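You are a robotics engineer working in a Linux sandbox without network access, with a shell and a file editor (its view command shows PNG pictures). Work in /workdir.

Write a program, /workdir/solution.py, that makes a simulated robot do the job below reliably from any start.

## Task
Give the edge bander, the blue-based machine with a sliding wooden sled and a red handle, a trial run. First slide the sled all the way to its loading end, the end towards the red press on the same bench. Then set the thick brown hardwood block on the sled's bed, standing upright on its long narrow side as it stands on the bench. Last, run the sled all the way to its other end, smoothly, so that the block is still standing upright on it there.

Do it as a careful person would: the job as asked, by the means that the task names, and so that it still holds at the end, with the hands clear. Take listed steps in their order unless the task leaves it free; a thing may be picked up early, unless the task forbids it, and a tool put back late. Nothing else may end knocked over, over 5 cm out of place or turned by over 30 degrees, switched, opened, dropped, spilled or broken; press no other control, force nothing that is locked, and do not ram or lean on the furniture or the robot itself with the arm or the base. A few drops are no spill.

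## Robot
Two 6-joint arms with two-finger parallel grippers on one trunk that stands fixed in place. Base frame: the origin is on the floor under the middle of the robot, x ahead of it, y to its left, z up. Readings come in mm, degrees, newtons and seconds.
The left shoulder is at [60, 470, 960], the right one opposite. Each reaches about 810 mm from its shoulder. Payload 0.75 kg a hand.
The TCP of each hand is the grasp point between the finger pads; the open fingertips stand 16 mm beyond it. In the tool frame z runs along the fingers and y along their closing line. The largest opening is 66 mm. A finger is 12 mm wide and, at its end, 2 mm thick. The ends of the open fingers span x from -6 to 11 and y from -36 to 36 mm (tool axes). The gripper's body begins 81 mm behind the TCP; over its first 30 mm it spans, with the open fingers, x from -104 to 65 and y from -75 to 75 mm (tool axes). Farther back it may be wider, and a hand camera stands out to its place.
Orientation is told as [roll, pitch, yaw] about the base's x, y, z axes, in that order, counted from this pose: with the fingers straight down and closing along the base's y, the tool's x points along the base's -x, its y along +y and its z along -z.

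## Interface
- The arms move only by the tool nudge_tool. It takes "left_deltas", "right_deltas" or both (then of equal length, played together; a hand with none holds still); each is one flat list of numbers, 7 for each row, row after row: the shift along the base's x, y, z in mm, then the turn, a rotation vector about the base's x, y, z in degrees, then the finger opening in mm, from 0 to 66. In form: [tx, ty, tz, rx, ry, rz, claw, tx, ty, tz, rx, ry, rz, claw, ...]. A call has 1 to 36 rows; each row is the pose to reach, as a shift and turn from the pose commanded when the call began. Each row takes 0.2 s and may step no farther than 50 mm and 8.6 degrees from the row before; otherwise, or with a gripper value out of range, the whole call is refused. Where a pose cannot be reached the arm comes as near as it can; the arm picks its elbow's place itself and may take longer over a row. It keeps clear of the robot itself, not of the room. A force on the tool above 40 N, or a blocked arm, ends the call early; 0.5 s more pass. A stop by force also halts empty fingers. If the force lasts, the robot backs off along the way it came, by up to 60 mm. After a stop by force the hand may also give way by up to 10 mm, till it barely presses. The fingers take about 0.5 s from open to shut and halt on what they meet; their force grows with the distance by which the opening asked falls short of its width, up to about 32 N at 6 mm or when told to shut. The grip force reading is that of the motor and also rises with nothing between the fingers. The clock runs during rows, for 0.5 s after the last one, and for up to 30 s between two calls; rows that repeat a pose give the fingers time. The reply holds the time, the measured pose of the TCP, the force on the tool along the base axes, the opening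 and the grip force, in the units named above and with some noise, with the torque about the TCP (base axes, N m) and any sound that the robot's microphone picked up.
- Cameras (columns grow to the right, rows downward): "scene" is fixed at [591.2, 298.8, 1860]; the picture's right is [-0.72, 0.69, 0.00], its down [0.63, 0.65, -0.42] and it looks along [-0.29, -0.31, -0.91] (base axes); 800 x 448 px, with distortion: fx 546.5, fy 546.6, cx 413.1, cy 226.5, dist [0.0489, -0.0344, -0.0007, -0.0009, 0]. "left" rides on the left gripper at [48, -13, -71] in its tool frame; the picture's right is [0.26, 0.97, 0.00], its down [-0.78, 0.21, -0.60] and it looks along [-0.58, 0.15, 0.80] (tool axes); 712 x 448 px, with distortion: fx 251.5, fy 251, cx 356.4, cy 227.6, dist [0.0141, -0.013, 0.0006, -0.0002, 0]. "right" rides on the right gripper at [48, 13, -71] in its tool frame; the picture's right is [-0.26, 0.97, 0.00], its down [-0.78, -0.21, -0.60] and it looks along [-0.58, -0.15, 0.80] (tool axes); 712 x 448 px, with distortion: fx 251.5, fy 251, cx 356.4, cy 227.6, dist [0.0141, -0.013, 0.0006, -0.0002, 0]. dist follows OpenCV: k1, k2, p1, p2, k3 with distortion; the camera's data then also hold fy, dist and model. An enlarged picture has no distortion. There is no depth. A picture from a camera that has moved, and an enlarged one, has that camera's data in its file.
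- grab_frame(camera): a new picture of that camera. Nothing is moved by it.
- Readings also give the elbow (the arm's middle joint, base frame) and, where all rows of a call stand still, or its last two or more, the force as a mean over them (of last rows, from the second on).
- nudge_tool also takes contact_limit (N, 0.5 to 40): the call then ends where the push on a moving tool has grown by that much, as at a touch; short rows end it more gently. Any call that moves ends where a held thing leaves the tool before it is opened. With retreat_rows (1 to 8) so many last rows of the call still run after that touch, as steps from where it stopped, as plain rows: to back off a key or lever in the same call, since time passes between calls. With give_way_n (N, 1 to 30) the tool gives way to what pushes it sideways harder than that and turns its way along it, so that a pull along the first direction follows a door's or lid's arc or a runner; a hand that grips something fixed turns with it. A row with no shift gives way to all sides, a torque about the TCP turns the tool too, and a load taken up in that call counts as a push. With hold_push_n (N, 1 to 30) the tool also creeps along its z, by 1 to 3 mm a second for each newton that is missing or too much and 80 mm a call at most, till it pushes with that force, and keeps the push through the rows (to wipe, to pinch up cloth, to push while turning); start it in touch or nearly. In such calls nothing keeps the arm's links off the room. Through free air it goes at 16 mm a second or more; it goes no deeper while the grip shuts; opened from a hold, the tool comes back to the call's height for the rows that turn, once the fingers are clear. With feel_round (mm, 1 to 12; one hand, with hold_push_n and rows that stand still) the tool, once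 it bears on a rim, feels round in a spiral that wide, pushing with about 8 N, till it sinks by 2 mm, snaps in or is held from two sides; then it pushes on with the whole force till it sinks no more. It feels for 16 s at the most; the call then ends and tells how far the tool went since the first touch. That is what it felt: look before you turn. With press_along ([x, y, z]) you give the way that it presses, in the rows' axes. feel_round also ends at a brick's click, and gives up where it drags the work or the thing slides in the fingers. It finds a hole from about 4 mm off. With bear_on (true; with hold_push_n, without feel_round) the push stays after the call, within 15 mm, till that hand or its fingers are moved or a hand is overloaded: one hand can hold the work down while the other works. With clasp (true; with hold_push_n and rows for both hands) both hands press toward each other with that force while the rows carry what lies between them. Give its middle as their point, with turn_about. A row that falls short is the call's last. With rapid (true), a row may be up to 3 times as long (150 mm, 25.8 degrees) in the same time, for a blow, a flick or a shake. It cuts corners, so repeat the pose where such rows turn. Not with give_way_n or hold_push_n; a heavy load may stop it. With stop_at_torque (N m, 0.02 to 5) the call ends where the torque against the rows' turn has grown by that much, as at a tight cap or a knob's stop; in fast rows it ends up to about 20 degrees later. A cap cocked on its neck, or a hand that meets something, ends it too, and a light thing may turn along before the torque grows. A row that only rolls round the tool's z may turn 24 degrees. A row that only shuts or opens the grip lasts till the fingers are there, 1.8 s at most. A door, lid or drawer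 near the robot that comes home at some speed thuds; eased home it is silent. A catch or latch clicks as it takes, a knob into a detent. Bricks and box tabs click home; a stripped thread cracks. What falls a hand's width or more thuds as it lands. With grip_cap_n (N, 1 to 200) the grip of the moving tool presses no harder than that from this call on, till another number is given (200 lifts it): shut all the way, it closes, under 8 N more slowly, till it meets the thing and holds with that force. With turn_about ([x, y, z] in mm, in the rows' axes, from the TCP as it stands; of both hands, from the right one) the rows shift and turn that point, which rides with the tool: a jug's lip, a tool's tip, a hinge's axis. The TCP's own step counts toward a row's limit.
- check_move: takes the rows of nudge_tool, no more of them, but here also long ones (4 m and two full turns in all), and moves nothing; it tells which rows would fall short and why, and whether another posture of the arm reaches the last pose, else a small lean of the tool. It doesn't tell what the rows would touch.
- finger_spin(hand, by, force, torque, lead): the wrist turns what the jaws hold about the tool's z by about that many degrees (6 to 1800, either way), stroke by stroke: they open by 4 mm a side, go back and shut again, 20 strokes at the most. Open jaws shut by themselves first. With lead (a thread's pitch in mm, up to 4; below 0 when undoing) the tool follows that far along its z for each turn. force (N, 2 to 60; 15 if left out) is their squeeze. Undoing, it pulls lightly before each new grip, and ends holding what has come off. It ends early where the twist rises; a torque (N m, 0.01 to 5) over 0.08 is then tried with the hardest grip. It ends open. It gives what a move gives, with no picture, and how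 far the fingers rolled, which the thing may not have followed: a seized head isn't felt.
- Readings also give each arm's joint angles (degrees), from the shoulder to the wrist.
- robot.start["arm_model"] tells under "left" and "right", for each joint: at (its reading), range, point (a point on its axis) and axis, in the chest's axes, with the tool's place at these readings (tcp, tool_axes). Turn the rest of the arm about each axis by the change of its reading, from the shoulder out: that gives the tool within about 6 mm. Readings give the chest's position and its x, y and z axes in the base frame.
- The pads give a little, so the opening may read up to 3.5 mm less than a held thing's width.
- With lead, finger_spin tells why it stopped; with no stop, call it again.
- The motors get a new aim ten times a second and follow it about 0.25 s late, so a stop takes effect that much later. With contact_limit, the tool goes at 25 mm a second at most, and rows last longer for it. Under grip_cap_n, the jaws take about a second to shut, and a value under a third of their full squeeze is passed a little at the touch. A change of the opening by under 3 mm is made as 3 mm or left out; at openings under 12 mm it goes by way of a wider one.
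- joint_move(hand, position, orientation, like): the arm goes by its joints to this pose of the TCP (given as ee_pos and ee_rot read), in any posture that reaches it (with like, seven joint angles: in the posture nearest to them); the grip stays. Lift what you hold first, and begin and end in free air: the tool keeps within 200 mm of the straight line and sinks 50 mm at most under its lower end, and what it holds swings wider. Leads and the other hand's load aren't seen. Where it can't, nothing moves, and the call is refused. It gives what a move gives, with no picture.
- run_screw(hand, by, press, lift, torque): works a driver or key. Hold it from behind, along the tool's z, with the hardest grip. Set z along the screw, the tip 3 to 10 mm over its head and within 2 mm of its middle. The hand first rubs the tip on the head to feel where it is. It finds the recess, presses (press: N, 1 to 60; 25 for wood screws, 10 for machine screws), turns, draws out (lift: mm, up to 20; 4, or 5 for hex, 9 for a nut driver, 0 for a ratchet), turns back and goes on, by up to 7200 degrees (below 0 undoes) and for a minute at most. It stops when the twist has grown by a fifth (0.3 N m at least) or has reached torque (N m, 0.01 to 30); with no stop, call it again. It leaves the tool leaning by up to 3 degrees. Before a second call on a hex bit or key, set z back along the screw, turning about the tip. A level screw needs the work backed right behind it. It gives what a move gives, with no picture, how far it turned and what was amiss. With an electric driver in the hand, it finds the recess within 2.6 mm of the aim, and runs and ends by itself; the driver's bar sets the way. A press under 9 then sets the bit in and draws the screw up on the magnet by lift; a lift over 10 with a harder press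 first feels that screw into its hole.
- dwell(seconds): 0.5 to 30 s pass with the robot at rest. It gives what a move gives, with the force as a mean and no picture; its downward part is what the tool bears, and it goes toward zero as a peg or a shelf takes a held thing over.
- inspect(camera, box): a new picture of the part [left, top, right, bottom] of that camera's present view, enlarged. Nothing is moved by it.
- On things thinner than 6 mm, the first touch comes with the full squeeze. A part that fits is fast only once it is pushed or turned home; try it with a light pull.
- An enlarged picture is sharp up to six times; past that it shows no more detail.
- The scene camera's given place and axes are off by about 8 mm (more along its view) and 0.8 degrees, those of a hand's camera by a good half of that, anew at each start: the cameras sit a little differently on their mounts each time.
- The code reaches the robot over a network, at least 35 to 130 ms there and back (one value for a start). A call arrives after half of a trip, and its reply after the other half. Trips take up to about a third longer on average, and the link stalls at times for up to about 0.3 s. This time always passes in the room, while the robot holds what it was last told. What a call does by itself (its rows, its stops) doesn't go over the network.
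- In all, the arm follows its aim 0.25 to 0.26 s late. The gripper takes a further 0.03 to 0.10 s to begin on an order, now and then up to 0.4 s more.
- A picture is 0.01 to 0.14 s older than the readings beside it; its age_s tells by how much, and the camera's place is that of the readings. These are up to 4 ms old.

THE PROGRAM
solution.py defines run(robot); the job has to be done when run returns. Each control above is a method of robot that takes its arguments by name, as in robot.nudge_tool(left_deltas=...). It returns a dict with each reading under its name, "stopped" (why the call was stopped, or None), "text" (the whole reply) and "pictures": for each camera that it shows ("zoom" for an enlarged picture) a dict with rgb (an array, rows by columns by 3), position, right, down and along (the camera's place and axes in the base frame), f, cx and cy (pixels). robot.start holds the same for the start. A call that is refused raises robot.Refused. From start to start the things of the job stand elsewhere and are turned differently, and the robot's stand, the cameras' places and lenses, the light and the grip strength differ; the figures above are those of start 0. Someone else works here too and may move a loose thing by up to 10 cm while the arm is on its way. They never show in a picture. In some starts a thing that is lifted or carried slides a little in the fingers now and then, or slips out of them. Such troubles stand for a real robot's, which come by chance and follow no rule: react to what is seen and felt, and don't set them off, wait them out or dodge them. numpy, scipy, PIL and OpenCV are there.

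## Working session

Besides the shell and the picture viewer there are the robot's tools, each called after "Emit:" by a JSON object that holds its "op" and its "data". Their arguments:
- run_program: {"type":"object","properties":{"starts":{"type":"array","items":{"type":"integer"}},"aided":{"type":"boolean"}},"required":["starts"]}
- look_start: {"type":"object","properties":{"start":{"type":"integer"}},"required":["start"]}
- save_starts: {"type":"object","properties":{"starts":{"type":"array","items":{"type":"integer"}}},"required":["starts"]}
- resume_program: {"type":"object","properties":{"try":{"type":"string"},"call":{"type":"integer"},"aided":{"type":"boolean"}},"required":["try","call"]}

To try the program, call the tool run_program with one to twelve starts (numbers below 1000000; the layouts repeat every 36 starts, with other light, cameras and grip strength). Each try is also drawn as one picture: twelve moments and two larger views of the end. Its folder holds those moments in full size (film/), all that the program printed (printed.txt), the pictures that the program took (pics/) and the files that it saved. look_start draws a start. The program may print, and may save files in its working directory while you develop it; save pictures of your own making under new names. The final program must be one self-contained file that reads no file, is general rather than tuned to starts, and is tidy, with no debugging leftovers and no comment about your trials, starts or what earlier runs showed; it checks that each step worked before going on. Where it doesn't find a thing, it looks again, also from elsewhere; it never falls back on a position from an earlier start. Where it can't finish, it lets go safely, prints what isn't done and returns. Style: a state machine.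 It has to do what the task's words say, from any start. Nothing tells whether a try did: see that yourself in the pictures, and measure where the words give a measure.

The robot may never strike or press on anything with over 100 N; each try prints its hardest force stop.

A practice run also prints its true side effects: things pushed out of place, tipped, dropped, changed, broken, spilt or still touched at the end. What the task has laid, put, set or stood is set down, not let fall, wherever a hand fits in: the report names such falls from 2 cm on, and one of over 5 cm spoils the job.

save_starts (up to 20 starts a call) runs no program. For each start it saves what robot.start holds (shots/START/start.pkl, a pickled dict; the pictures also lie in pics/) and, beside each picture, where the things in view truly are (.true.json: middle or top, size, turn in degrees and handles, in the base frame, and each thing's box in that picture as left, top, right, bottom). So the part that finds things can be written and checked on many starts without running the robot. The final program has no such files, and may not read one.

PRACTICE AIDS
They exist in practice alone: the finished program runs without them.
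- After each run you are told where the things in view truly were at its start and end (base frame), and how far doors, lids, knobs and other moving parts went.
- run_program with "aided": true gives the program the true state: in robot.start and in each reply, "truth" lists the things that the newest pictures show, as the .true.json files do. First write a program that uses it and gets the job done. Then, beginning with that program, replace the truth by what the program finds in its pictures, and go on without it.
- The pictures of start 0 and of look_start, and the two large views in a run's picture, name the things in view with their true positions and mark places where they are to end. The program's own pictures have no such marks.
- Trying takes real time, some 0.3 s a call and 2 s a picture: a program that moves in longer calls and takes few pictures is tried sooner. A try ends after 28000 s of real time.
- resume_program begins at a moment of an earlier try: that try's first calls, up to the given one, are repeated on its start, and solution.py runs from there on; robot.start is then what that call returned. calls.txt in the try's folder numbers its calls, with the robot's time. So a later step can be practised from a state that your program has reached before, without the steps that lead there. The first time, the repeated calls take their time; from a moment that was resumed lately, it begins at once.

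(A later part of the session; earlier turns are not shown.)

```bash
cd /workdir; cat src/p2_vision.py
```

```text
# ---------------------------------------------------------------- pictures

# Tints are made of log colour ratios, which shadows and exposure leave alone. Each is high on
# the thing that it is named after, and scaled so that its step at an outline is about 1.
RED, WOOD, BROWN, COLD, DARK = range(5)


class View:
    """A picture and its camera. A hand's camera has its place from the tool and the mount."""

    def __init__(self, picture):
        axes = np.array([picture["right"], picture["down"], picture["along"]], float).T
        self.eye = Pose(picture["position"], Rotation.from_matrix(axes).as_matrix())
        self.tool = None
        self.focal = np.array([picture["f"], picture.get("fy") or picture["f"]], float)
        self.centre = np.array([picture["cx"], picture["cy"]], float)
        self.dist = np.zeros(5) if picture.get("dist") is None else np.array(picture["dist"], float)
        self.rgb = np.asarray(picture["rgb"])[..., :3]
        self.size = np.array(self.rgb.shape[1::-1])
        self.hidden = np.zeros(self.rgb.shape[:2], np.uint8)
        log = np.log(cv2.GaussianBlur(self.rgb.astype(np.float32), (0, 0), 0.7) + 6)
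        over_green, over_blue = log[..., 0] - log[..., 1], log[..., 0] - log[..., 2]
        self.redness = cv2.GaussianBlur(over_green - 0.5 * over_blue, (0, 0), 1.0)
        brown = (over_green + 0.6 * over_blue) / 0.28 - 18 * np.clip(self.redness - 0.08, 0, 0.35)
        self.tints = np.stack([over_green / 0.45, over_blue / 0.35, brown, -over_blue / 0.35, -log[..., 1] / 0.8])
        self.blurred = {}

    def ride(self, tool, mount, opening):
        """Place the camera on the tool and mask out the fingers."""
        self.tool, self.eye = tool, tool * mount
        for side in (1, -1):
            edge = (FINGER_EDGE - ALONG * (OPEN - opening) / 2) * [1, side, 1]
            a, b, c, d = self.pixels(mount.into(edge))
            wedge = [b + 900 * unit(a - b), b, c, c + 900 * unit(d - c)]
            cv2.fillPoly(self.hidden, [np.int32(wedge)], 1)
        self.hidden = cv2.dilate(self.hidden, np.ones((9, 9), np.uint8))

    def without(self, pose, box):
        """This view with a box masked out."""
        corners = self.project(pose.out(grid(*(box + [[-5], [5]]).T)))
        view = copy(self)
        view.hidden = cv2.fillConvexPoly(self.hidden.copy(), cv2.convexHull(np.int32(corners)), 1)
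        return view

    def pixels(self, local):
        """Pixels of points in the camera's axes."""
        depth = np.maximum(local[..., 2], 1e-3)
        x, y = np.clip(local[..., 0] / depth, -1.9, 1.9), np.clip(local[..., 1] / depth, -1.9, 1.9)
        k1, k2, p1, p2, k3 = self.dist
        r2 = np.minimum(x * x + y * y, 2.8)
        gain = 1 + r2 * (k1 + r2 * (k2 + r2 * k3))
        u = x * gain + 2 * p1 * x * y + p2 * (r2 + 2 * x * x)
        v = y * gain + p1 * (r2 + 2 * y * y) + 2 * p2 * x * y
        return np.stack([u, v], -1) * self.focal + self.centre

    def project(self, world):
        return self.pixels(self.eye.into(world))

    def on_plane(self, pixels, height):
        """The points at this height that the pixels show."""
        flat = (pixels - self.centre) / self.focal
        for _ in range(5):
            flat = flat + (pixels - self.pixels(np.c_[flat, np.ones(len(flat))])) / self.focal
        rays = np.c_[flat, np.ones(len(flat))] @ self.eye.R.T
        return self.eye.p + rays * ((height - self.eye.p[2]) / np.minimum(rays[:, 2], -1e-3))[:, None]

    def nearest(self, image, pixels):
        at = np.clip(np.rint(pixels).astype(int), 0, self.size - 1)
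        return image[..., at[..., 1], at[..., 0]]

    def shows(self, pixels):
        inside = np.all((pixels >= 2) & (pixels < self.size - 3), axis=-1)
        return inside & (self.nearest(self.hidden, pixels) == 0)

    def tint(self, blur, kinds, pixels):
        if blur not in self.blurred:
            self.blurred[blur] = np.stack([cv2.GaussianBlur(tint, (0, 0), blur) for tint in self.tints])
        at = np.clip(np.rint(pixels).astype(int), 0, self.size - 1)
        return self.blurred[blur][kinds, at[..., 1], at[..., 0]]

    def contrast(self, blur, kinds, pixels, normals):
        """How well outlines at these pixels (last axis but one) part a tint from its surroundings."""
        reach = normals * blur * 1.2
        step = self.tint(blur, kinds, pixels - reach) - self.tint(blur, kinds, pixels + reach)
        return (np.clip(step, -0.3, 0.8) * self.shows(pixels)).mean(-1)

    def edges_near(self, kinds, pixels, normals, reach):
        """Offset along each normal, and strength, of the sharpest fall of the tint."""
        steps = np.arange(-reach - 2, reach + 2.01, 0.5)
        beside = normals[:, ::-1] * [1, -1]
        spots = (pixels[:, None, None] + normals[:, None, None] * steps[:, None, None]
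                 + beside[:, None, None] * np.arange(-2.0, 3.0)[:, None]).astype(np.float32)
        profile = np.zeros(spots.shape[:2])
        for kind in np.unique(kinds):
            some = spots[kinds == kind]
            values = cv2.remap(self.tints[kind], some.reshape(len(some), -1, 2), None, cv2.INTER_LINEAR,
                               borderMode=cv2.BORDER_REPLICATE)
            profile[kinds == kind] = values.reshape(some.shape[:-1]).mean(-1)
        fall, slope = profile[:, :-8] - profile[:, 8:], profile[:, 2:-6] - profile[:, 6:-2]
        rows, peak = np.arange(len(pixels)), np.argmax(slope, 1)
        k = np.clip(peak, 1, slope.shape[1] - 2)
        before, top, after = slope[rows, k - 1], slope[rows, k], slope[rows, k + 1]
        fine = np.clip(0.5 * (before - after) / np.minimum(before - 2 * top + after, -1e-6), -1, 1)
        return steps[k + 4] + 0.5 * fine, np.where(k == peak, fall[rows, k], 0)


# ---------------------------------------------------------------- outlines
# An outline, for an eye in the thing's frame, is rows of (point, direction, outward) and their tints.

def boxes_rim(eye, boxes, spacing):
    rows = []
    for box in np.asarray(boxes, float):
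        for k, i, j in ((0, 1, 2), (1, 2, 0), (2, 0, 1)):
            count = max(2, int((box[1, k] - box[0, k]) / spacing))
            for si, sj in ((0, 0), (0, 1), (1, 0), (1, 1)):
                if ((eye[i] - box[si, i]) * (si - 0.5) > 0) != ((eye[j] - box[sj, j]) * (sj - 0.5) > 0):
                    edge = np.zeros((count, 3, 3))
                    edge[:, 0, k] = box[0, k] + (np.arange(count) + 0.5) / count * (box[1, k] - box[0, k])
                    edge[:, 0, i], edge[:, 0, j], edge[:, 1, k] = box[si, i], box[sj, j], 1
                    side = unit(np.cross(edge[:, 1], edge[:, 0] - eye))
                    edge[:, 2] = side * np.sign((side * (edge[:, 0] - box.mean(0))).sum(1))[:, None]
                    rows.append(edge)
    rows = np.concatenate(rows) if rows else np.zeros((0, 3, 3))
    return rows[np.all([np.isinf(ray_entry(eye, rows[:, 0] + rows[:, 2], box)) for box in boxes], 0)]


def sled_outline(eye):
    bend, angles = HANDLE_BEND, np.radians([22, 45, 68])
    half = np.vstack([np.c_[np.zeros(8), np.linspace(3, HANDLE_LEG - bend, 8)],
                      np.c_[bend - bend * np.cos(angles), HANDLE_LEG - bend + bend * np.sin(angles)],
                      np.c_[np.linspace(bend, 34, 6), np.full(6, HANDLE_LEG)]])
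    line = np.c_[np.vstack([half[::-1] * [1, -1], half]), np.zeros(2 * len(half))]
    direction = unit(np.gradient(line, axis=0))
    side = unit(np.cross(direction, line - eye))
    tube = np.concatenate([np.stack([line + s * HANDLE_RADIUS * side, direction, s * side], 1) for s in (1, -1)])
    tube = tube[np.all([ray_entry(eye, tube[:, 0], box) > 1 for box in SLED_BOXES], 0)]
    wood = boxes_rim(eye, SLED_BOXES, 7)
    return np.concatenate([tube, wood]), np.r_[np.full(len(tube), RED), np.full(len(wood), WOOD)]


def foot_outline(eye):
    """The two ends of the machine's foot, against the bench."""
    rows = boxes_rim(eye, FOOT_BOXES, 6)
    rows = rows[(rows[:, 1, 0] == 1) & (rows[:, 0, 0] < FOOT_BOXES[1, 1, 0])]
    return rows, np.full(len(rows), COLD)


def block_outline(eye):
    rows = boxes_rim(eye, [BLOCK_BOX], 4)
    return rows, np.full(len(rows), BROWN)


def control_outline(eye):
    rows = boxes_rim(eye, [PRESS_CONTROL], 4)
    return rows, np.full(len(rows), COLD)


def finger_outline(_eye):
    rows = []
    for corners in (FINGER_EDGE, FINGER_EDGE * [1, -1, 1]):
        for a, b, count in zip(corners, corners[1:], (12, 4, 12)):
            points = a + ((np.arange(count) + 0.5) / count)[:, None] * (b - a)
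            rows.append(np.stack([points, np.tile(unit(b - a), (count, 1)), unit(points - corners.mean(0))], 1))
    rows = np.concatenate(rows)
    return rows, np.full(len(rows), DARK)


def outward(at, ahead, beside):
    """Picture normals of an outline, from the pixels of its points, directions and outward steps."""
    normals = unit(ahead - at)[:, ::-1] * [1, -1]
    return normals * np.sign(((beside - at) * normals).sum(1))[:, None]


# ---------------------------------------------------------------- fitting

# quality: the part of the visible outline that lies on an edge; share: the part that is visible.
Fit = namedtuple("Fit", "pose eye quality share")
NO_FIT = Fit(None, None, 0.0, 0.0)
SEARCH_ROUNDS = ((6, 3000, 60), (6, 1200, 40), (4, 1000, 40), (4, 600, 30), (2, 600, 30), (2, 400, 20))


class OutlineFit:
    """Shifts and turns a thing, and the camera, within their doubts till the outline meets the picture.

    A doubt is one number or three (base axes; the thing's shift is along its own axes).
    A hand's camera turns about the TCP, as the hand's own error does.
    """

    def __init__(self, view, outline, pose, eye_shift=0, eye_turn=0, shift=0, spin=0):
        self.view, self.outline, self.pose = view, outline, pose
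        self.doubt = np.concatenate([np.broadcast_to(d, 3) for d in (eye_shift, eye_turn, shift, spin)]).astype(float)
        self.free = np.flatnonzero(self.doubt)

    def frames(self, states):
        full = np.zeros((len(states), 12))
        full[:, self.free] = states * self.doubt[self.free]
        eye, swing = self.view.eye, turn(full[:, 3:6])
        pivot = (self.view.tool or eye).p
        return (pivot + full[:, :3] + swing @ (eye.p - pivot), swing @ eye.R,
                self.pose.out(full[:, 6:9]), turn(full[:, 9:]) @ self.pose.R)

    def project(self, states, points):
        eye_p, eye_R, p, R = self.frames(states)
        return self.view.pixels(points @ (R.transpose(0, 2, 1) @ eye_R) + (p - eye_p)[:, None] @ eye_R)

    def trace(self, state):
        """The visible outline at this state, and how its pixels move along their normals with the state."""
        eye_p, _, p, R = (part[0] for part in self.frames(state[None]))
        rows, kinds = self.outline((eye_p - p) @ R)
        at, ahead, beside = (self.project(state[None], rows[:, 0] + step)[0] for step in (0, rows[:, 1], rows[:, 2]))
        seen = self.view.shows(at)
        points, normals = rows[seen, 0], outward(at, ahead, beside)[seen]
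        moved = self.project(state + 0.01 * np.eye(len(state)), points)
        slopes = ((moved - at[seen]) * normals).sum(-1).T / 0.01
        return points, kinds[seen], at[seen], normals, slopes, seen.sum() / max(len(seen), 1)

    def solve(self, seed):
        random = np.random.default_rng(seed)
        one = np.eye(len(self.free))
        state, spread = np.zeros(len(one)), one
        for blur, count, keep in SEARCH_ROUNDS:
            points, kinds, _, normals, slopes, _ = self.trace(state)
            if len(points) < 12:
                return NO_FIT
            least = np.linalg.inv(one + slopes.T @ slopes / (len(points) * (0.3 * blur) ** 2))
            tries = random.multivariate_normal(state, spread + 0.5 * least, count, check_valid="ignore")
            tries[0] = state
            score = self.view.contrast(blur, kinds, self.project(tries, points), normals) - 0.002 * (tries ** 2).sum(1)
            best = tries[np.argsort(-score)[:keep]]
            state = best[:keep // 4].mean(0)
            spread = (best - state).T @ (best - state) / keep
        for reach in (7, 5, 4, 3, 3):
            points, kinds, at, normals, slopes, share = self.trace(state)
            if len(points) < 12:
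                return NO_FIT
            offsets, strength = self.view.edges_near(kinds, at, normals, reach)
            change = np.zeros(len(state))
            for _ in range(6):
                weight = np.clip(strength - 0.2, 0, 0.6) / (1 + ((offsets - slopes @ change) / (0.3 * reach)) ** 2) ** 2
                change = np.linalg.solve(slopes.T @ (slopes * weight[:, None]) + one, slopes.T @ (weight * offsets) - state)
            state = state + change
        on_edge = (strength > 0.3) & (np.abs(offsets - slopes @ change) < 1.5)
        eye_p, eye_R, p, R = (part[0] for part in self.frames(state[None]))
        return Fit(Pose(p, R), Pose(eye_p, eye_R), on_edge.mean(), share)


def merit(found):
    return found.quality * min(1.0, found.share / 0.6)


def fit(view, outline, pose, **doubts):
    problem, best = OutlineFit(view, outline, pose, **doubts), NO_FIT
    for seed in range(3):
        best = max(best, problem.solve(seed), key=merit)
        if merit(best) > 0.75:
            break
    return best


def sweep(view, outline, pose, shifts, blur=3):
    """The best of many shifted copies of a pose, by a quick look: (contrast, pose)."""
    rows, kinds = outline(pose.into(view.eye.p))
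    if not len(rows):
        return 0.0, pose
    normals = outward(*(view.project(pose.out(rows[:, 0] + step)) for step in (0, rows[:, 1], rows[:, 2])))
    score = view.contrast(blur, kinds, view.project(pose.out(rows[:, 0]) + shifts[:, None]), normals)
    return score.max(), pose.shifted(shifts[np.argmax(score)])


# ---------------------------------------------------------------- finding things

def find_sled(view, heights):
    """Tries each red patch that has the handle's length at one of the heights."""
    count, labels, stats, _ = cv2.connectedComponentsWithStats(np.uint8((view.redness > 0.21) & (view.hidden == 0)))
    guesses = []
    for label in range(1, count):
        if stats[label, cv2.CC_STAT_AREA] < 60:
            continue
        pixels = np.argwhere(labels == label)[:, ::-1].astype(float)
        for height in heights:
            points = view.on_plane(pixels[::1 + len(pixels) // 400], height)
            middle, sides, angle = cv2.minAreaRect(np.float32(points[:, :2]))
            if not (60 < max(sides) < 165 and 8 < min(sides) < 75):
                continue
            for yaw in angle + 90 * (sides[0] > sides[1]) + np.array([0, 180]):
                pose = standing(np.r_[middle, height] - 18 * heading(yaw), yaw)
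                shifts = grid(np.arange(-18, 19, 3), np.arange(-40, 41, 4), [0]) @ pose.R.T
                guesses.append(sweep(view, sled_outline, pose, shifts))
    guesses.sort(key=lambda guess: -guess[0])
    fits = [fit(view, sled_outline, pose, eye_turn=3.5 if view.tool else 0, shift=(8, 8, 15), spin=(0, 0, 3))
            for _, pose in guesses[:2]]
    return max(fits, key=merit, default=NO_FIT)


def find_machine(view, sled):
    """The sled's pose at its loading end, from the ends of the machine's foot."""
    shifts = np.arange(-20, TRAVEL + 21, 2)[:, None] * sled.R[:, 1]
    guess = sled.shifted(sled.R[:, 1] * TRAVEL / 2)
    for _ in range(2):
        guess = sweep(view, foot_outline, guess, shifts + sled.p - guess.p)[1]
    return fit(view, foot_outline, guess, shift=(0, 3, 0))


def red_on_bench(view, machine, side):
    """The 10 mm cells beyond one end of the machine (side 1: the end stop's) that look red."""
    end = FOOT_BOXES[0, (side + 1) // 2, 1]
    cells = machine.out(grid(np.arange(-100, 400, 10), end + side * np.arange(60, 900, 10), [BENCH_Z + 20]))
    pixels = view.project(cells)
    return cells[view.shows(pixels) & (view.nearest(view.redness, pixels) > 0.12)]


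def find_block(view, machine, near=None):
    """The standing block on the bench: anywhere round the machine, or within 150 mm of a point."""
    height, cell = machine.p[2] + BENCH_Z + BLOCK[2] / 2, 6
    across, along = np.arange(-200, 480, cell), np.arange(-800, 900, cell)
    local = grid(across, along, [height - machine.p[2]])
    cells = machine.out(local)
    pixels = view.project(cells)
    usable = view.shows(pixels) & (box_distance(local[:, :2], FOOT_BOXES[0, :, :2]) > 0)
    if near is not None:
        usable &= np.linalg.norm((cells - near)[:, :2], axis=1) < 150
    brown = np.where(view.shows(pixels), view.tint(2, BROWN, pixels), 0).reshape(len(across), -1)
    level = np.where(usable, cv2.GaussianBlur(np.float32(brown), (0, 0), 2).ravel(), -np.inf)
    shifts, guesses = grid(np.arange(-66, 67, 6), np.arange(-66, 67, 6), [0]), []
    for _ in range(7):
        if np.isinf(level.max()):
            break
        seed = cells[np.argmax(level)]
        level[np.linalg.norm(cells - seed, axis=1) < 75] = -np.inf
        guesses.append(max((sweep(view, block_outline, standing(seed, yaw), shifts, 4 if view.tool else 2)
                            for yaw in range(0, 180, 9)), key=lambda guess: guess[0]))
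    guesses.sort(key=lambda guess: -guess[0])
    fits = [fit(view, block_outline, pose, eye_turn=(3, 3, 0) if view.tool else 0, shift=(10, 10, 4), spin=(0, 0, 5))
            for _, pose in guesses[:3]]
    return max(fits, key=merit, default=NO_FIT)


def find_press(view, machine, near):
    """Slides a pattern of the press (grey box, red foot, bench round them) over the bench, then fits the box."""
    pose = Pose(np.r_[near[:2], machine.p[2] + BENCH_Z], machine.R)
    for reach, step in ((240, 12), (36, 4)):
        eye = pose.into(view.eye.p)
        rim = boxes_rim(eye, [PRESS_CONTROL], 10)
        grey = np.vstack([rim[:, 0] - 7 * rim[:, 2], grid([30, 60, 90], [20, 60], [40, 110])])
        red = np.vstack([grid([-12, 0], np.arange(130, 330, 25), [20]), grid(np.arange(140, 250, 25), [60, 80], [20])])
        bench = np.vstack([grid(np.arange(-10, 131, 14), [-10, -25], [0]), grid([-10, -25], [0, 15, 30], [0]),
                           grid([-32, -48], np.arange(50, 330, 25), [0])])
        red, bench = (part[ray_entry(eye, part, PRESS_CONTROL) > 1] for part in (red, bench))
        shifts = grid(np.arange(-reach, reach + 1, step), np.arange(-reach, reach + 1, step), [0])
        is_red = view.redness > 0.11
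        is_wood = (view.tints[WOOD] > 0.95) & ~is_red
        is_grey = ~is_wood & ~is_red & (view.tints[DARK] > -np.log(110) / 0.8)
        votes = []
        for points, matches in ((grey, is_grey), (red, is_red), (bench, is_wood)):
            pixels = view.project(pose.out(points) + shifts[:, None])
            votes.append((view.shows(pixels) * (2.0 * view.nearest(matches, pixels) - 1)).sum(1) / max(len(points), 1))
        total = 0.4 * votes[0] + 0.2 * votes[1] + 0.4 * votes[2]
        pose = pose.shifted(shifts[total >= total.max() - 0.01].mean(0))
    doubts = dict(eye_turn=3, shift=(20, 20, 8)) if view.tool else dict(shift=(8, 8, 3))
    return fit(view, control_outline, pose, **doubts)
```

```bash
cd /workdir; cat src/p3_arm.py src/p4_plan.py
```

```text
# ---------------------------------------------------------------- arms

# The hand as balls in the tool's frame (x, y, z, radius): fingers, rail, camera, bracket, wrist.
HAND_BALLS = np.vstack([
    [[x, side * y, z, r] for side in (1, -1) for x, y, z, r in (
        (4, 34, 12, 5), (2, 40, -20, 15), (0, 48, -55, 24), (0, 45, -98, 28), (55, 14, -81, 14),
        (20, 70, -86, 6), (-20, 70, -86, 6), (20, 70, -110, 6), (-20, 70, -110, 6))],
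    [[0, 0, -105, 24], [-45, 0, -103, 22], [-80, 0, -103, 26], [0, 0, -150, 40], [0, 0, -200, 42]]])
# The robot's own table and shoulder posts, in the chest's frame.
BODY_BOXES = np.array([[[-200, -570, -150], [190, 570, -70]],
                       [[-10, 400, -70], [130, 540, 40]], [[-10, -540, -70], [130, -400, 40]]])
ROW_TIME, MOST_ROWS = 0.2, 34
MM_PER_DEGREE = 4.6
REACH_RESERVE = 12.0


def leaning(toward, lean):
    """Tool axes with the camera's side towards an azimuth, and the wrist leaning that way."""
    return turn(UP * toward) @ turn(ALONG * lean) @ np.diag([1.0, -1.0, -1.0])


class Path:
    """Straight legs through poses. Turning counts as length too."""

    def __init__(self, stops):
        self.stops = stops
        legs = [a.apart(b) for a, b in zip(stops, stops[1:])]
        self.marks = np.cumsum([0] + [max(mm, degrees * MM_PER_DEGREE, 1e-3) for mm, degrees in legs])
        self.length = self.marks[-1]

    def at(self, length):
        leg = min(np.searchsorted(self.marks, length, "right"), len(self.stops) - 1) - 1
        return self.stops[leg].toward(self.stops[leg + 1], (length - self.marks[leg]) / np.diff(self.marks)[leg])

    def samples(self, spacing):
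        return [self.at(length) for length in np.union1d(np.arange(0, self.length, spacing), self.marks)]


class Kinematics:
    """An arm's joints, after the robot's own model."""

    def __init__(self, model, chest):
        self.real = np.linalg.norm(model["axis"], axis=1) > 0.5
        self.rest, self.range = np.array(model["at"])[self.real], np.array(model["range"])[self.real]
        self.axes, self.points = unit(model["axis"])[self.real] @ chest.R.T, chest.out(model["point"])[self.real]
        self.tool = chest * Pose(model["tcp"], Rotation.from_matrix(np.transpose(model["tool_axes"])).as_matrix())
        self.shoulder, elbow, wrist = self.points[[1, 2, 4]]
        self.span = np.linalg.norm(elbow - self.shoulder) + np.linalg.norm(wrist - elbow)
        self.wrist = self.tool.into(wrist)

    def forward(self, angles):
        """The tool, and a point on and the direction of each joint's axis."""
        R, p, points, axes = np.eye(3), np.zeros(3), [], []
        for axis, point, angle in zip(self.axes, self.points, np.radians(angles - self.rest)):
            points.append(R @ point + p)
            axes.append(R @ axis)
            R = R @ cv2.Rodrigues(axis * angle)[0]
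            p = points[-1] - R @ point
        return Pose(p, R) * self.tool, np.array(points), np.array(axes)

    def reserve(self, pose):
        """How much farther the arm could stretch."""
        return self.span - np.linalg.norm(pose.out(self.wrist) - self.shoulder)

    def solve(self, pose, angles):
        """The joint angles for a pose, from nearby ones; None where it is out of reach."""
        for _ in range(25):
            tool, points, axes = self.forward(angles)
            miss = np.r_[pose.p - tool.p, 200 * cv2.Rodrigues(pose.R @ tool.R.T)[0].ravel()]
            if np.linalg.norm(miss) < 1.5:
                return angles
            slopes = np.vstack([np.cross(axes, tool.p - points).T, 200 * axes.T])
            change = np.degrees(slopes.T @ np.linalg.solve(slopes @ slopes.T + 25 * np.eye(6), miss))
            angles = np.clip(angles + change * min(1, 20 / np.abs(change).max()), self.range[:, 0] + 3, self.range[:, 1] - 3)
        return None

    def balls(self, angles):
        """Hand and forearm as balls in the base frame."""
        tool, points, _ = self.forward(angles)
        forearm = np.linspace(points[4], points[2], 6)[1:]
        return np.vstack([np.c_[tool.out(HAND_BALLS[:, :3]), HAND_BALLS[:, 3]], np.c_[forearm, np.full(5, 38)]])


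class Arm:
    """One arm with its camera. Its aim is the commanded pose, which the soft joints trail."""

    def __init__(self, robot, name, readings):
        self.robot, self.name, self.readings = robot, name, readings
        self.chest = Pose(readings["chest position"], np.transpose(readings["chest axes"]))
        self.joints = Kinematics(readings["arm_model"][name], self.chest)
        self.aim, self.opening = self.pose, OPEN
        view = View(readings["pictures"][name])
        self.told_mount = self.pose.inverse() * view.eye
        fingers = fit(view, finger_outline, self.pose, eye_shift=5, eye_turn=0.5)
        self.mount = self.pose.inverse() * fingers.eye if merit(fingers) > 0.6 else self.told_mount

    def reading(self, what):
        return np.array(self.readings[f"{self.name}_{what}"], float)

    @property
    def pose(self):
        axes = Rotation.from_euler("xyz", self.reading("ee_rot"), degrees=True).as_matrix() @ np.diag([-1.0, 1.0, -1.0])
        return Pose(self.reading("ee_pos"), axes)

    @property
    def angles(self):
        return self.reading("joint angles")[self.joints.real]

    def look(self):
        view = View(self.robot.grab_frame(camera=self.name)["pictures"][self.name])
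        view.ride(view.eye * self.told_mount.inverse(), self.mount, float(self.reading("width")))
        return view

    def viewpoint(self, target, side, rise, distance, lean):
        """The tool pose that puts the camera at this azimuth, elevation and distance from the target."""
        axes = leaning(side, lean)
        axes = turn(UP * (side - azimuth(-axes @ self.mount.R[:, 2]))) @ axes
        eye = target + distance * (np.cos(np.radians(rise)) * heading(side) + np.sin(np.radians(rise)) * UP)
        return Pose(eye - axes @ self.mount.p, axes)

    def rows(self, poses):
        rows = [np.r_[pose.p - self.aim.p, turn_vector(pose.R @ self.aim.R.T), self.opening] for pose in poses]
        return {f"{self.name}_deltas": np.concatenate(rows).tolist()}

    def play(self, poses):
        """One row for each pose; False where the arm was stopped or fell short."""
        reply = self.robot.nudge_tool(**self.rows(poses))
        self.readings.update(reply)
        mm, degrees = self.pose.apart(poses[-1])
        arrived = not reply["stopped"] and mm < 40 and degrees < 10
        self.aim = poses[-1] if arrived else self.pose
        return arrived

    def can_follow(self, stops):
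        poses = Path([self.aim] + stops)
        poses = poses.samples(max(40, poses.length / (MOST_ROWS - len(stops))))[1:]
        return "would fall short" not in self.robot.check_move(**self.rows(poses))["text"]

    def glide(self, stops, speed=150):
        """Through the stops, easing in and out."""
        path, step = Path([self.aim] + stops), speed * ROW_TIME
        calls = int(np.ceil(path.length / min(step * (MOST_ROWS - 3), 120 * MM_PER_DEGREE)))
        count = int(np.ceil(path.length / calls / step)) + 3
        pace = np.minimum(1, np.minimum(np.arange(count) + 0.5, count - 0.5 - np.arange(count)) / 3)
        parts = np.r_[np.cumsum(pace) / pace.sum(), 1]
        return all(self.play([path.at(path.length * (call + part) / calls) for part in parts]) for call in range(calls))

    def with_lag(self, pose):
        """The aim that brings the tool to a pose if it goes on trailing as it does now."""
        now = self.pose
        return Pose(pose.p + self.aim.p - now.p, self.aim.R @ now.R.T @ pose.R)

    def settle(self, pose, within=4, speed=40):
        for _ in range(3):
            mm, degrees = self.pose.apart(pose)
            if mm < within and degrees < 3:
                break
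            if not self.glide([self.with_lag(pose)], speed):
                return False
        return True

    def creep(self, way, most):
        """Small steps until the tool stalls against something; False if it went on by the most."""
        trail = [self.pose.p @ way]
        while trail[-1] - trail[0] < most:
            moved = self.play([self.aim.shifted(way * mm) for mm in (1, 2, 3, 3)])
            trail.append(self.pose.p @ way)
            pressing = -self.reading("contact_force") @ way > 32
            if not moved or pressing or len(trail) > 3 and trail[-1] - trail[-4] < 4:
                return True
        return False

    def set_fingers(self, opening):
        """Opens or shuts on the spot; the width that is then read."""
        self.opening = opening
        self.play([self.aim] * 4)
        return float(self.reading("width"))

# ---------------------------------------------------------------- planning

GRIP_OFFSET, GRIP_DEPTH = 15.0, 24.0
CARRY_GAP = 42.0
HAND_ROOM, BLOCK_ROOM = 18.0, 6.0
BLOCK_POINTS = grid(np.linspace(-1, 1, 7), (-1, 1), (-1, 0, 1)) * BLOCK / 2
# Places for the block in the machine's frame, as (x, y, yaw of the end that the wrist leans to).
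BED_PLACES = ((104, 10, 90), (100, 22, 90), (106, 20, 98))
REGRIP_PLACES = ((-50, 170, 90), (-50, 170, 270))

# block: where it stands; grip: the tool in its frame; carry: its poses in the air; target: where it is set.
Transfer = namedtuple("Transfer", "block grip carry target")


def approach(block, grip):
    """The tool's poses for a first look, a last look and the grasp."""
    grasp = block * grip
    overview = block * Pose([55, 0, 165], leaning(0, 15))
    return overview, grasp.shifted(block.R[:, 0] * 30 + UP * 62), grasp


class Workshop:
    """Where things are known to be, and clear ways among them."""

    def __init__(self, chest):
        self.chest = chest
        self.machine = self.sled = self.press = self.block = None

    def obstacles(self):
        things = ((self.chest, BODY_BOXES), (self.machine, [*FOOT_BOXES, *TOWER_BOXES]),
                  (self.sled, [*SLED_BOXES, HANDLE_BOX]), (self.press, PRESS_BOXES))
        return [(pose, box) for pose, boxes in things if pose for box in boxes]

    def room(self, points, radii=0, with_block=False):
        """The least distance of balls from anything but the bench."""
        obstacles = self.obstacles() + [(self.block, BLOCK_BOX)] * bool(with_block and self.block)
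        return min((box_distance(pose.into(points), box) - radii).min() for pose, box in obstacles)

    def arm_room(self, arm, stops, angles, with_block=False):
        """The arm's least distance from anything on its way through the stops, and its last angles."""
        balls = []
        for pose in Path(stops).samples(30)[1:]:
            angles = arm.joints.solve(pose, angles)
            if angles is None:
                return -np.inf, None
            balls.append(arm.joints.balls(angles))
        balls = np.concatenate(balls)
        over_bench = (balls[:, 2] - balls[:, 3]).min() - self.machine.p[2] - BENCH_Z if self.machine else np.inf
        return min(over_bench, self.room(balls[:, :3], balls[:, 3], with_block)), angles

    def route(self, arm, goal):
        """The stops of a clear way for the empty hand, straight or over the top; None if there is none."""
        here, best, most = arm.pose, None, 5.0
        ways = [[goal]]
        for rise in (0, 60, 120):
            height = max(here.p[2], goal.p[2]) + rise
            first, second = (pose.shifted(UP * (height - pose.p[2])) for pose in (here, goal))
            middle = Pose((first.p + second.p) / 2, leaning(180, 10))
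            ways += [[first, second, goal], [first, middle, second, goal]]
        for way in ways:
            room = self.arm_room(arm, [here] + way, arm.angles, with_block=True)[0]
            if room > most + 3 * bool(best):
                best, most = way, room
            if most > 35:
                break
        return best

    def place(self, spot, floor):
        return self.machine * standing([spot[0], spot[1], floor + BLOCK[2] / 2], spot[2])

    def carries(self, block, target):
        """Ways for the block through the air, turning where there is room and as the wrist can."""
        height = max(block.p[2], target.p[2]) + CARRY_GAP
        first, last = (pose.shifted(UP * (height - pose.p[2])) for pose in (block, target))
        halfway = turn(UP * np.mean([azimuth(pose.R[:, 0]) % 360 for pose in (block, target)]))
        yield [first, Pose((first.p + last.p) / 2, halfway), last]
        for spot in ((60, 190), (0, 230), (-50, 260)):
            gate = np.r_[self.machine.out([*spot, 0])[:2], height]
            yield [first, Pose(gate, block.R), Pose((gate + last.p) / 2, halfway), last]
            yield [first, Pose(gate, block.R), Pose(gate, halfway), Pose(gate, target.R), last]

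    def weigh(self, arm, block, grip, target):
        """The ways to take the block with this grip and set it on the target, with their costs."""
        stops = approach(block, grip)
        if min(arm.joints.reserve(stop) for stop in (*stops, target.shifted(UP * CARRY_GAP) * grip)) < REACH_RESERVE:
            return
        angles = self.arm_room(arm, [arm.pose, Pose(stops[0].p, leaning(180, 10)), stops[0]], arm.angles)[1]
        picking, angles = (0, None) if angles is None else self.arm_room(arm, stops, angles)
        if picking < HAND_ROOM:
            return
        for carry in self.carries(block, target):
            hand = min(picking, self.arm_room(arm, [pose * grip for pose in (block, *carry, target)], angles)[0])
            load = self.room(np.concatenate([pose.out(BLOCK_POINTS) for pose in Path(carry).samples(20)]))
            if hand >= HAND_ROOM and load >= BLOCK_ROOM:
                effort = 0.3 * (180 - tilt_of(grip)) + 0.02 * Path(carry).length
                yield effort - min(hand, 40) - min(load, 22), Transfer(block, grip, carry, target)
                if load >= 20:
                    return

    def transfers(self, arm, spots, floor, leans):
        """Clear ways to take the block and set it on one of the spots, the best first."""
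        options = []
        for end, (rank, spot), lean in product((0, 180), enumerate(spots), leans):
            block = standing(self.block.p, azimuth(self.block.R[:, 0]) + end)
            grip = Pose([GRIP_OFFSET, 0, BLOCK[2] / 2 - GRIP_DEPTH], leaning(0, lean))
            options += [(cost + 3 * rank, way) for cost, way in self.weigh(arm, block, grip, self.place(spot, floor))]
        return [way for _, way in sorted(options, key=lambda option: option[0])]
```

```bash
cd /workdir; cat src/p5_job.py; cat dev/debug.py
```

```text
# ---------------------------------------------------------------- the job

class State(Enum):
    FIND_MACHINE = auto()
    FIND_PRESS = auto()
    GRIP_HANDLE = auto()
    SLIDE_SLED = auto()
    RELEASE_HANDLE = auto()
    WATCH_BED = auto()
    FIND_BLOCK = auto()
    APPROACH_BLOCK = auto()
    GRIP_BLOCK = auto()
    CARRY_BLOCK = auto()
    SET_BLOCK = auto()
    RELEASE_BLOCK = auto()
    CHECK_LOAD = auto()
    CHECK_RESULT = auto()
    GIVE_UP = auto()
    DONE = auto()


MOST_VISITS = 8
FOUND, FOLLOWED = 0.68, 0.5
HANDLE_OPENING = 42.0
STEPS = ("the sled has not been slid to its loading end", "the block does not stand on the sled's bed",
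         "the sled has not been run to its other end with the block standing on it")


class Job:
    """Each state is the method of its name, and returns the next state."""

    def __init__(self, robot):
        self.robot = robot
        readings = dict(robot.start)
        self.left, self.right = Arm(robot, "left", readings), Arm(robot, "right", readings)
        self.shop = Workshop(self.left.chest)
        self.steps_done = 0
        self.press_side = None
        self.scene_eye = None
        self.stalled = False
        self.transfer = self.hold = self.load = None

    def run(self):
        state, visits = State.FIND_MACHINE, Counter()
        while state is not State.DONE:
            visits[state] += 1
            if visits[state] > MOST_VISITS:
                state = State.GIVE_UP
            try:
                state = getattr(self, state.name.lower())()
            except self.robot.Refused as refusal:
                print("A call was refused:", refusal)
                state = State.DONE if state is State.GIVE_UP else State.GIVE_UP
        print("Not done: " + "; ".join(STEPS[self.steps_done:]) + "." if self.steps_done < len(STEPS) else "Done.")

    # ------------------------------------------------------------ moving and looking

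    def travel(self, arm, goal):
        stops = self.shop.route(arm, goal)
        return bool(stops) and arm.glide(stops)

    def park(self, arm):
        side = np.sign(arm.joints.shoulder[1])
        return self.travel(arm, Pose(arm.joints.shoulder + [210, -side * 40, 170], leaning(180, 0)))

    def aim_camera(self, arm, target, side, rise, distance):
        """Brings a hand's camera to that side of the target, leaning the hand as reach and room allow."""
        for lean in np.array([0, 10, -10, 20]) + 66 - rise:
            goal = arm.viewpoint(target, side, rise, distance, lean)
            if arm.joints.reserve(goal) > REACH_RESERVE and self.travel(arm, goal):
                return True
        return False

    def scene(self):
        view = View(self.robot.grab_frame(camera="scene")["pictures"]["scene"])
        view.eye = self.scene_eye or view.eye
        return view

    def sled_end(self, side):
        return self.shop.machine * Pose(ALONG * TRAVEL * min(side, 0))

    # ------------------------------------------------------------ the machine and the press

    def machine_views(self):
        yield View(self.robot.start["pictures"]["scene"])
        self.park(self.left)
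        self.park(self.right)
        yield self.scene()
        for arm, y in ((self.right, -150), (self.left, 150), (self.right, -450), (self.left, 450)):
            if self.travel(arm, self.shop.chest * Pose([330, y, 190], leaning(180, 20))):
                yield arm.look()
                self.park(arm)

    def find_machine(self):
        for view in self.machine_views():
            sled = find_sled(view, self.shop.chest.p[2] + np.arange(-220, 81, 60))
            if merit(sled) > FOUND:
                view.eye = sled.eye
                machine = find_machine(view, sled.pose)
                if machine.quality > 0.4:
                    self.shop.sled, self.shop.machine = sled.pose, machine.pose
                    return State.FIND_PRESS
        return State.GIVE_UP

    def find_press(self):
        machine = self.shop.machine
        for arm, end, side in ((self.left, 1, 215), (self.left, 1, 245), (self.left, 1, 180), (self.right, -1, 145)):
            beyond = machine.out([110, FOOT_BOXES[0, (end + 1) // 2, 1] + end * 270, BENCH_Z + 75])
            if not self.aim_camera(arm, beyond, side, 38, 300):
                continue
            view = arm.look()
            red = red_on_bench(view, machine, end)
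            if len(red) > 100:
                self.press_side = end
                found = find_press(view, machine, red[np.argmin(machine.into(red)[:, :2].sum(1))])
                if merit(found) > FOLLOWED:
                    self.shop.press = found.pose
                    return State.GRIP_HANDLE
        return State.GIVE_UP

    # ------------------------------------------------------------ the sled

    def handle_grasp(self, back):
        """The tool across the handle's bar, leaning away from the machine, and drawn back by so much."""
        return self.shop.sled * Pose([0, -20, 4], turn(-20 * ALONG) @ leaning(270, 0)) * Pose(-UP * back)

    def see_sled(self, doubt):
        """Updates the sled's place from the right hand's camera; how far that moved it, or None."""
        view = self.right.look()
        if self.load:
            view = view.without(self.shop.sled * self.load, BLOCK_BOX)
        found = fit(view, sled_outline, self.shop.sled, eye_turn=3.5, shift=doubt)
        if merit(found) < FOLLOWED:
            return None
        change, self.shop.sled = found.pose.p - self.shop.sled.p, found.pose
        return change

    def grip_handle(self):
        arm, shop = self.right, self.shop
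        arm.opening = HANDLE_OPENING
        if not self.travel(arm, self.handle_grasp(115)):
            return State.GRIP_HANDLE if self.park(self.left) else State.GIVE_UP
        for doubt, back in ((12, 50), (5, 0)):
            change = self.see_sled(doubt)
            if change is None:
                return State.FIND_MACHINE
            if self.steps_done == 0 and not self.stalled:
                shop.machine = shop.machine.shifted(change)
            if not arm.glide([arm.with_lag(self.handle_grasp(back))], 60):
                arm.glide([arm.aim * Pose(-UP * 50)], 60)
                return State.GRIP_HANDLE
        arm.settle(self.handle_grasp(0), within=6)
        if 6 < arm.set_fingers(0) < 18:
            return State.SLIDE_SLED
        self.stalled = False
        return State.RELEASE_HANDLE

    def slide_sled(self):
        arm, shop = self.right, self.shop
        side = self.press_side if self.steps_done == 0 else -self.press_side
        way, start = side * shop.machine.R[:, 1], arm.pose.p
        distance = (self.sled_end(side).p - shop.sled.p) @ way
        if distance > 8:
            arm.glide([arm.aim.shifted(way * (distance - 4))], 48)
        self.stalled = arm.creep(way, 30)
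        shop.sled = shop.sled.shifted(way * ((arm.pose.p - start) @ way))
        shop.block = shop.sled * self.load if self.load else shop.block
        return State.RELEASE_HANDLE

    def release_handle(self):
        arm, shop = self.right, self.shop
        arm.set_fingers(HANDLE_OPENING)
        arm.glide([arm.aim * Pose(-UP * 115)], 90)
        if self.see_sled((3, 10, 3)) is None:
            return State.FIND_MACHINE
        side = self.press_side if self.steps_done == 0 else -self.press_side
        short = side * shop.sled.into(self.sled_end(side).p)[1]
        if not self.stalled or short > 10:
            return State.GRIP_HANDLE
        if self.steps_done:
            return State.CHECK_RESULT
        shop.machine = shop.machine.shifted(shop.sled.p - self.sled_end(side).p)
        self.steps_done = 1
        return State.WATCH_BED

    def watch_bed(self):
        """Sets the right hand's camera beside the bed, and trues the scene camera on the sled."""
        self.aim_at_bed()
        found = fit(self.scene(), sled_outline, self.shop.sled, eye_shift=8, eye_turn=0.8)
        if merit(found) > FOLLOWED:
            self.scene_eye = found.eye
        return State.FIND_BLOCK

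    def aim_at_bed(self):
        self.right.opening = OPEN
        return self.aim_camera(self.right, self.shop.sled.out([100, 10, 60]), 219, 32, 270)

    # ------------------------------------------------------------ the block

    def block_views(self):
        yield self.scene()
        for y, side, rise in ((330, 190, 55), (300, 240, 50), (380, 140, 55), (80, 140, 50), (560, 180, 55)):
            if self.aim_camera(self.left, self.shop.machine.out([30, y, BENCH_Z + 40]), side, rise, 300):
                yield self.left.look()
        self.park(self.left)
        yield self.scene()

    def find_block(self):
        self.left.opening = OPEN
        for view in self.block_views():
            found = find_block(view, self.shop.machine)
            if merit(found) > FOUND:
                self.shop.block = found.pose
                return State.APPROACH_BLOCK
        return State.GIVE_UP

    def plan_transfer(self):
        """Straight to the bed where the hand has room for the lean that this needs, else to a free spot first."""
        for spots, floor, leans in ((BED_PLACES, BED_Z, range(10, 70, 5)), (REGRIP_PLACES, BENCH_Z, range(0, 50, 10))):
            for way in self.shop.transfers(self.left, spots, floor, leans)[:6]:
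                stops = approach(way.block, way.grip)
                if self.left.can_follow([Pose(stops[0].p, leaning(180, 10)), *stops,
                                         *(pose * way.grip for pose in (*way.carry, way.target))]):
                    return way
        return None

    def see_block(self, doubt):
        """Updates the block's place from the left hand's camera; the camera's true turn, or None."""
        view, block = self.left.look(), self.transfer.block
        found = fit(view, block_outline, block, eye_turn=(3, 3, 0), shift=(doubt, doubt, 3), spin=(0, 0, 4))
        if merit(found) < FOUND:
            found = find_block(view, self.shop.machine, block.p)
        if merit(found) < FOUND:
            return None
        flipped = found.pose.R[:, 0] @ block.R[:, 0] < 0
        self.shop.block = found.pose * standing([0, 0, 0], 180 * flipped)
        return found.eye.R @ view.eye.R.T

    def approach_block(self):
        arm, shop = self.left, self.shop
        self.transfer = self.plan_transfer()
        if self.transfer is None:
            return State.GIVE_UP
        if not self.travel(arm, approach(self.transfer.block, self.transfer.grip)[0]):
            return State.FIND_BLOCK
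        for stage, doubt in ((1, 10), (2, 5)):
            bias = self.see_block(doubt)
            if bias is None:
                arm.glide([arm.aim.shifted(UP * 50)])
                return State.FIND_BLOCK
            mm, degrees = shop.block.apart(self.transfer.block)
            if mm > 18 or degrees > 10:
                return State.APPROACH_BLOCK
            self.transfer = self.transfer._replace(block=shop.block)
            goal = approach(shop.block, self.transfer.grip)[stage]
            goal = Pose(goal.p, bias.T @ goal.R)
            if not arm.glide([arm.with_lag(goal)], 110 if stage == 1 else 50):
                arm.glide([arm.aim.shifted(UP * 70)], 60)
                return State.FIND_BLOCK
        arm.settle(goal, within=6)
        return State.GRIP_BLOCK

    def holds_block(self):
        return BLOCK[1] - 7 < self.left.reading("width") < BLOCK[1] + 5

    def grip_block(self):
        self.left.set_fingers(0)
        if not self.holds_block():
            return State.RELEASE_BLOCK
        hold = self.transfer.block.inverse() * self.left.pose
        self.hold, self.shop.block = Pose(hold.p * [1, 0, 1], hold.R), None
        return State.CARRY_BLOCK

    def carry_block(self):
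        arm = self.left
        stops = [pose * self.hold for pose in self.transfer.carry]
        stops[0] = arm.pose.shifted(UP * (stops[0].p - arm.pose.p)[2])
        carried = (arm.glide([arm.with_lag(stops[0])], 70) and arm.settle(stops[0], within=6)
                   and arm.glide([arm.with_lag(stop) for stop in stops[1:]], 110) and arm.settle(stops[-1], within=6))
        return State.SET_BLOCK if self.holds_block() else State.RELEASE_BLOCK

    def see_load(self, expected, shift, spin):
        """The block at or over the bed, as the watching camera or else the scene camera shows it."""
        for look, doubts in ((self.right.look, dict(eye_turn=3.5, eye_shift=3)), (self.scene, dict(eye_shift=3, eye_turn=0.3))):
            view = look()
            sled = fit(view.without(expected, BLOCK_BOX), sled_outline, self.shop.sled, **doubts)
            if merit(sled) > FOLLOWED:
                view.eye = sled.eye
                found = fit(view, block_outline, expected, shift=shift, spin=spin)
                if merit(found) > 0.58:
                    return found.pose
        return None

    def set_block(self):
        arm, target = self.left, self.transfer.target
        onto_bed = self.shop.machine.into(target.p)[2] > BLOCK[2] / 2 + BED_Z - 1
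        for gap in (30, 10):
            seen = onto_bed and self.see_load(arm.pose * self.hold.inverse(), 7, 4)
            if seen:
                self.hold = seen.inverse() * arm.pose
            goal = target.shifted(UP * gap) * self.hold
            arm.glide([arm.with_lag(goal)], 40)
            arm.settle(goal, within=5)
            if not self.holds_block():
                return State.RELEASE_BLOCK
        arm.creep(-UP, 25)
        self.shop.block = arm.pose * self.hold.inverse()
        return State.RELEASE_BLOCK

    def release_block(self):
        arm = self.left
        arm.set_fingers(OPEN)
        back = unit(arm.pose.R[:, 0] * [1, 1, 0])
        arm.glide([arm.aim.shifted(back * 35 + UP * 80)], 60)
        self.hold = None
        return State.CHECK_LOAD if self.shop.block and self.on_bed(self.shop.block, 20) else State.FIND_BLOCK

    def on_bed(self, block, slack):
        """Whether the block stands upright on the free part of the bed."""
        foot = self.shop.sled.into(block.out(BLOCK_CORNERS[BLOCK_CORNERS[:, 2] < 0]))
        inside = np.all(box_distance(foot[:, :2], FREE_BED) < slack)
        return inside and np.all(np.abs(foot[:, 2] - BED_Z) < slack) and tilt_of(block) < 2 * slack

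    def check_load(self):
        self.park(self.left)
        seen = self.see_load(self.shop.block, 7, 4)
        if not seen or not self.on_bed(seen, 6):
            return State.FIND_BLOCK
        self.shop.block, self.load = seen, self.shop.sled.inverse() * seen
        self.steps_done = 2
        return State.GRIP_HANDLE

    # ------------------------------------------------------------ the end

    def check_result(self):
        self.aim_at_bed()
        seen = self.see_load(self.shop.sled * self.load, 7, 4)
        self.steps_done = 3 if seen and self.on_bed(seen, 6) else 1
        self.park(self.right)
        return State.DONE

    def give_up(self):
        if self.hold and self.holds_block():
            self.left.creep(-UP, 160)
        for arm, opening in ((self.left, OPEN), (self.right, HANDLE_OPENING)):
            if arm.opening < opening:
                arm.set_fingers(opening)
                arm.glide([arm.aim.shifted(UP * 90)], 60)
            self.park(arm)
        return State.DONE


def run(robot):
    Job(robot).run()


# ================================================================ DEBUG LAYER
import pickle as _pk, time as _tm, sys as _sys, traceback as _tb
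np.set_printoptions(precision=1, suppress=True, linewidth=220)
class _D: n = 0; truth = {}; last = None; job = None; clock = 0
def _note(rep):
    T = rep.get("truth")
    if T:
        for t in (T.get("things", T) if isinstance(T, dict) else T): _D.truth[t["name"]] = t
class _Spy:
    def __init__(s, r): s.r = r; s.start = r.start; s.Refused = r.Refused; _note(r.start)
    def __getattr__(s, name):
        def call(**kw):
            rep = getattr(s.r, name)(**kw); _note(rep)
            if name == "check_move" and "short" in rep["text"]: print("   check:", rep["text"][:260])
            if name == "nudge_tool":
                _D.clock = rep["clock"]
                extra = [l for l in rep["text"].split("\n") if ":" not in l[:24] or "sound" in l.lower() or "heard" in l.lower()]
                if rep["stopped"] or any(w in rep["text"].lower() for w in ("sound", "heard", "thud", "short", "left the")): print("   !!", rep["stopped"], "|", extra)
            if name == "grab_frame":
                _D.n += 1; _D.last = f"{_D.n:02d}{kw['camera']}"
                b = _D.truth.get("hardwood block"); sl = _D.truth.get("bander sled")
                print(f"   pic {_D.last}", f"TRUE block {b['centre']} yaw {b['yaw']} tilt {b['tilt']}" if b else "", f"sled {sl['handles'][0]} s={sl['now']}" if sl else "")
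                j = _D.job
                _pk.dump(dict(pic=rep["pictures"][kw["camera"]], cam=kw["camera"], truth=dict(_D.truth), widths={a.name: float(a.reading("width")) for a in (j.left, j.right)},
                              mounts={a.name: [(m.p, m.R) for m in (a.told_mount, a.mount)] for a in (j.left, j.right)},
                              shop={k: (v.p, v.R) for k, v in vars(j.shop).items() if v}), open(f"v{_D.last}.pkl", "wb"))
            return rep
        return call
_play = Arm.play
def _play2(s, poses):
    ok = _play(s, poses); p = s.pose
    print(f"   t={_D.clock:.1f} {s.name[0].upper()} n={len(poses)} p={p.p} lag={p.p-poses[-1].p} r={turn_vector(p.R@poses[-1].R.T)} F={s.reading('contact_force')} w={s.reading('width')} g={s.reading('gripper_force')} q={np.rint(s.angles).astype(int)}" + ("" if ok else " FAILED"))
    return ok
Arm.play = _play2
_fit = fit
def fit(view, outline, pose, **d):
    f = _fit(view, outline, pose, **d)
    who = _sys._getframe(1).f_code.co_name
    if f.pose is None: print("   fit", outline.__name__, who, "none"); return f
    print(f"   fit {outline.__name__[:-8]} [{who}] q={f.quality:.2f} sh={f.share:.2f} p={f.pose.p} yaw={azimuth(f.pose.R[:,0]):.1f} tilt={tilt_of(f.pose):.1f} d={f.pose.p-pose.p} eye={turn_vector(f.eye.R@view.eye.R.T)}")
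    if outline is not finger_outline and (who != "<listcomp>" or merit(f) > .5):
        im = np.ascontiguousarray(view.rgb[:, :, ::-1]).copy(); im[view.hidden > 0] //= 2
        for u in view.pixels(f.eye.into(f.pose.out(outline(f.pose.into(f.eye.p))[0][:, 0]))): cv2.circle(im, (int(u[0] * 4), int(u[1] * 4)), 4, (0, 255, 0), -1, cv2.LINE_AA, 2)
        cv2.imwrite(f"f{_D.last or '00'}_{outline.__name__[:-8]}.jpg", im)
    return f
def _wrap(name):
    m = getattr(Job, name)
    def w(s):
        print(f"== {name.upper()} t={_D.clock:.1f}"); r = m(s)
        if name == "find_press" and s.shop.press: print("   press", s.shop.press.p, "in machine", s.shop.machine.into(s.shop.press.p))
        return r
    setattr(Job, name, w)
for _s in State:
    if _s is not State.DONE: _wrap(_s.name.lower())
_plan = Job.plan_transfer
def _plan2(s):
    x = _plan(s)
    print("   plan", x and f"a={azimuth(x.block.R[:,0])%360:.0f} lean {180-tilt_of(x.grip):.0f} tgt {s.shop.machine.into(x.target.p)} via {len(x.carry)-2}")
    return x
Job.plan_transfer = _plan2
def run(robot):
    _D.job = Job(_Spy(robot)); _D.job.run()
```

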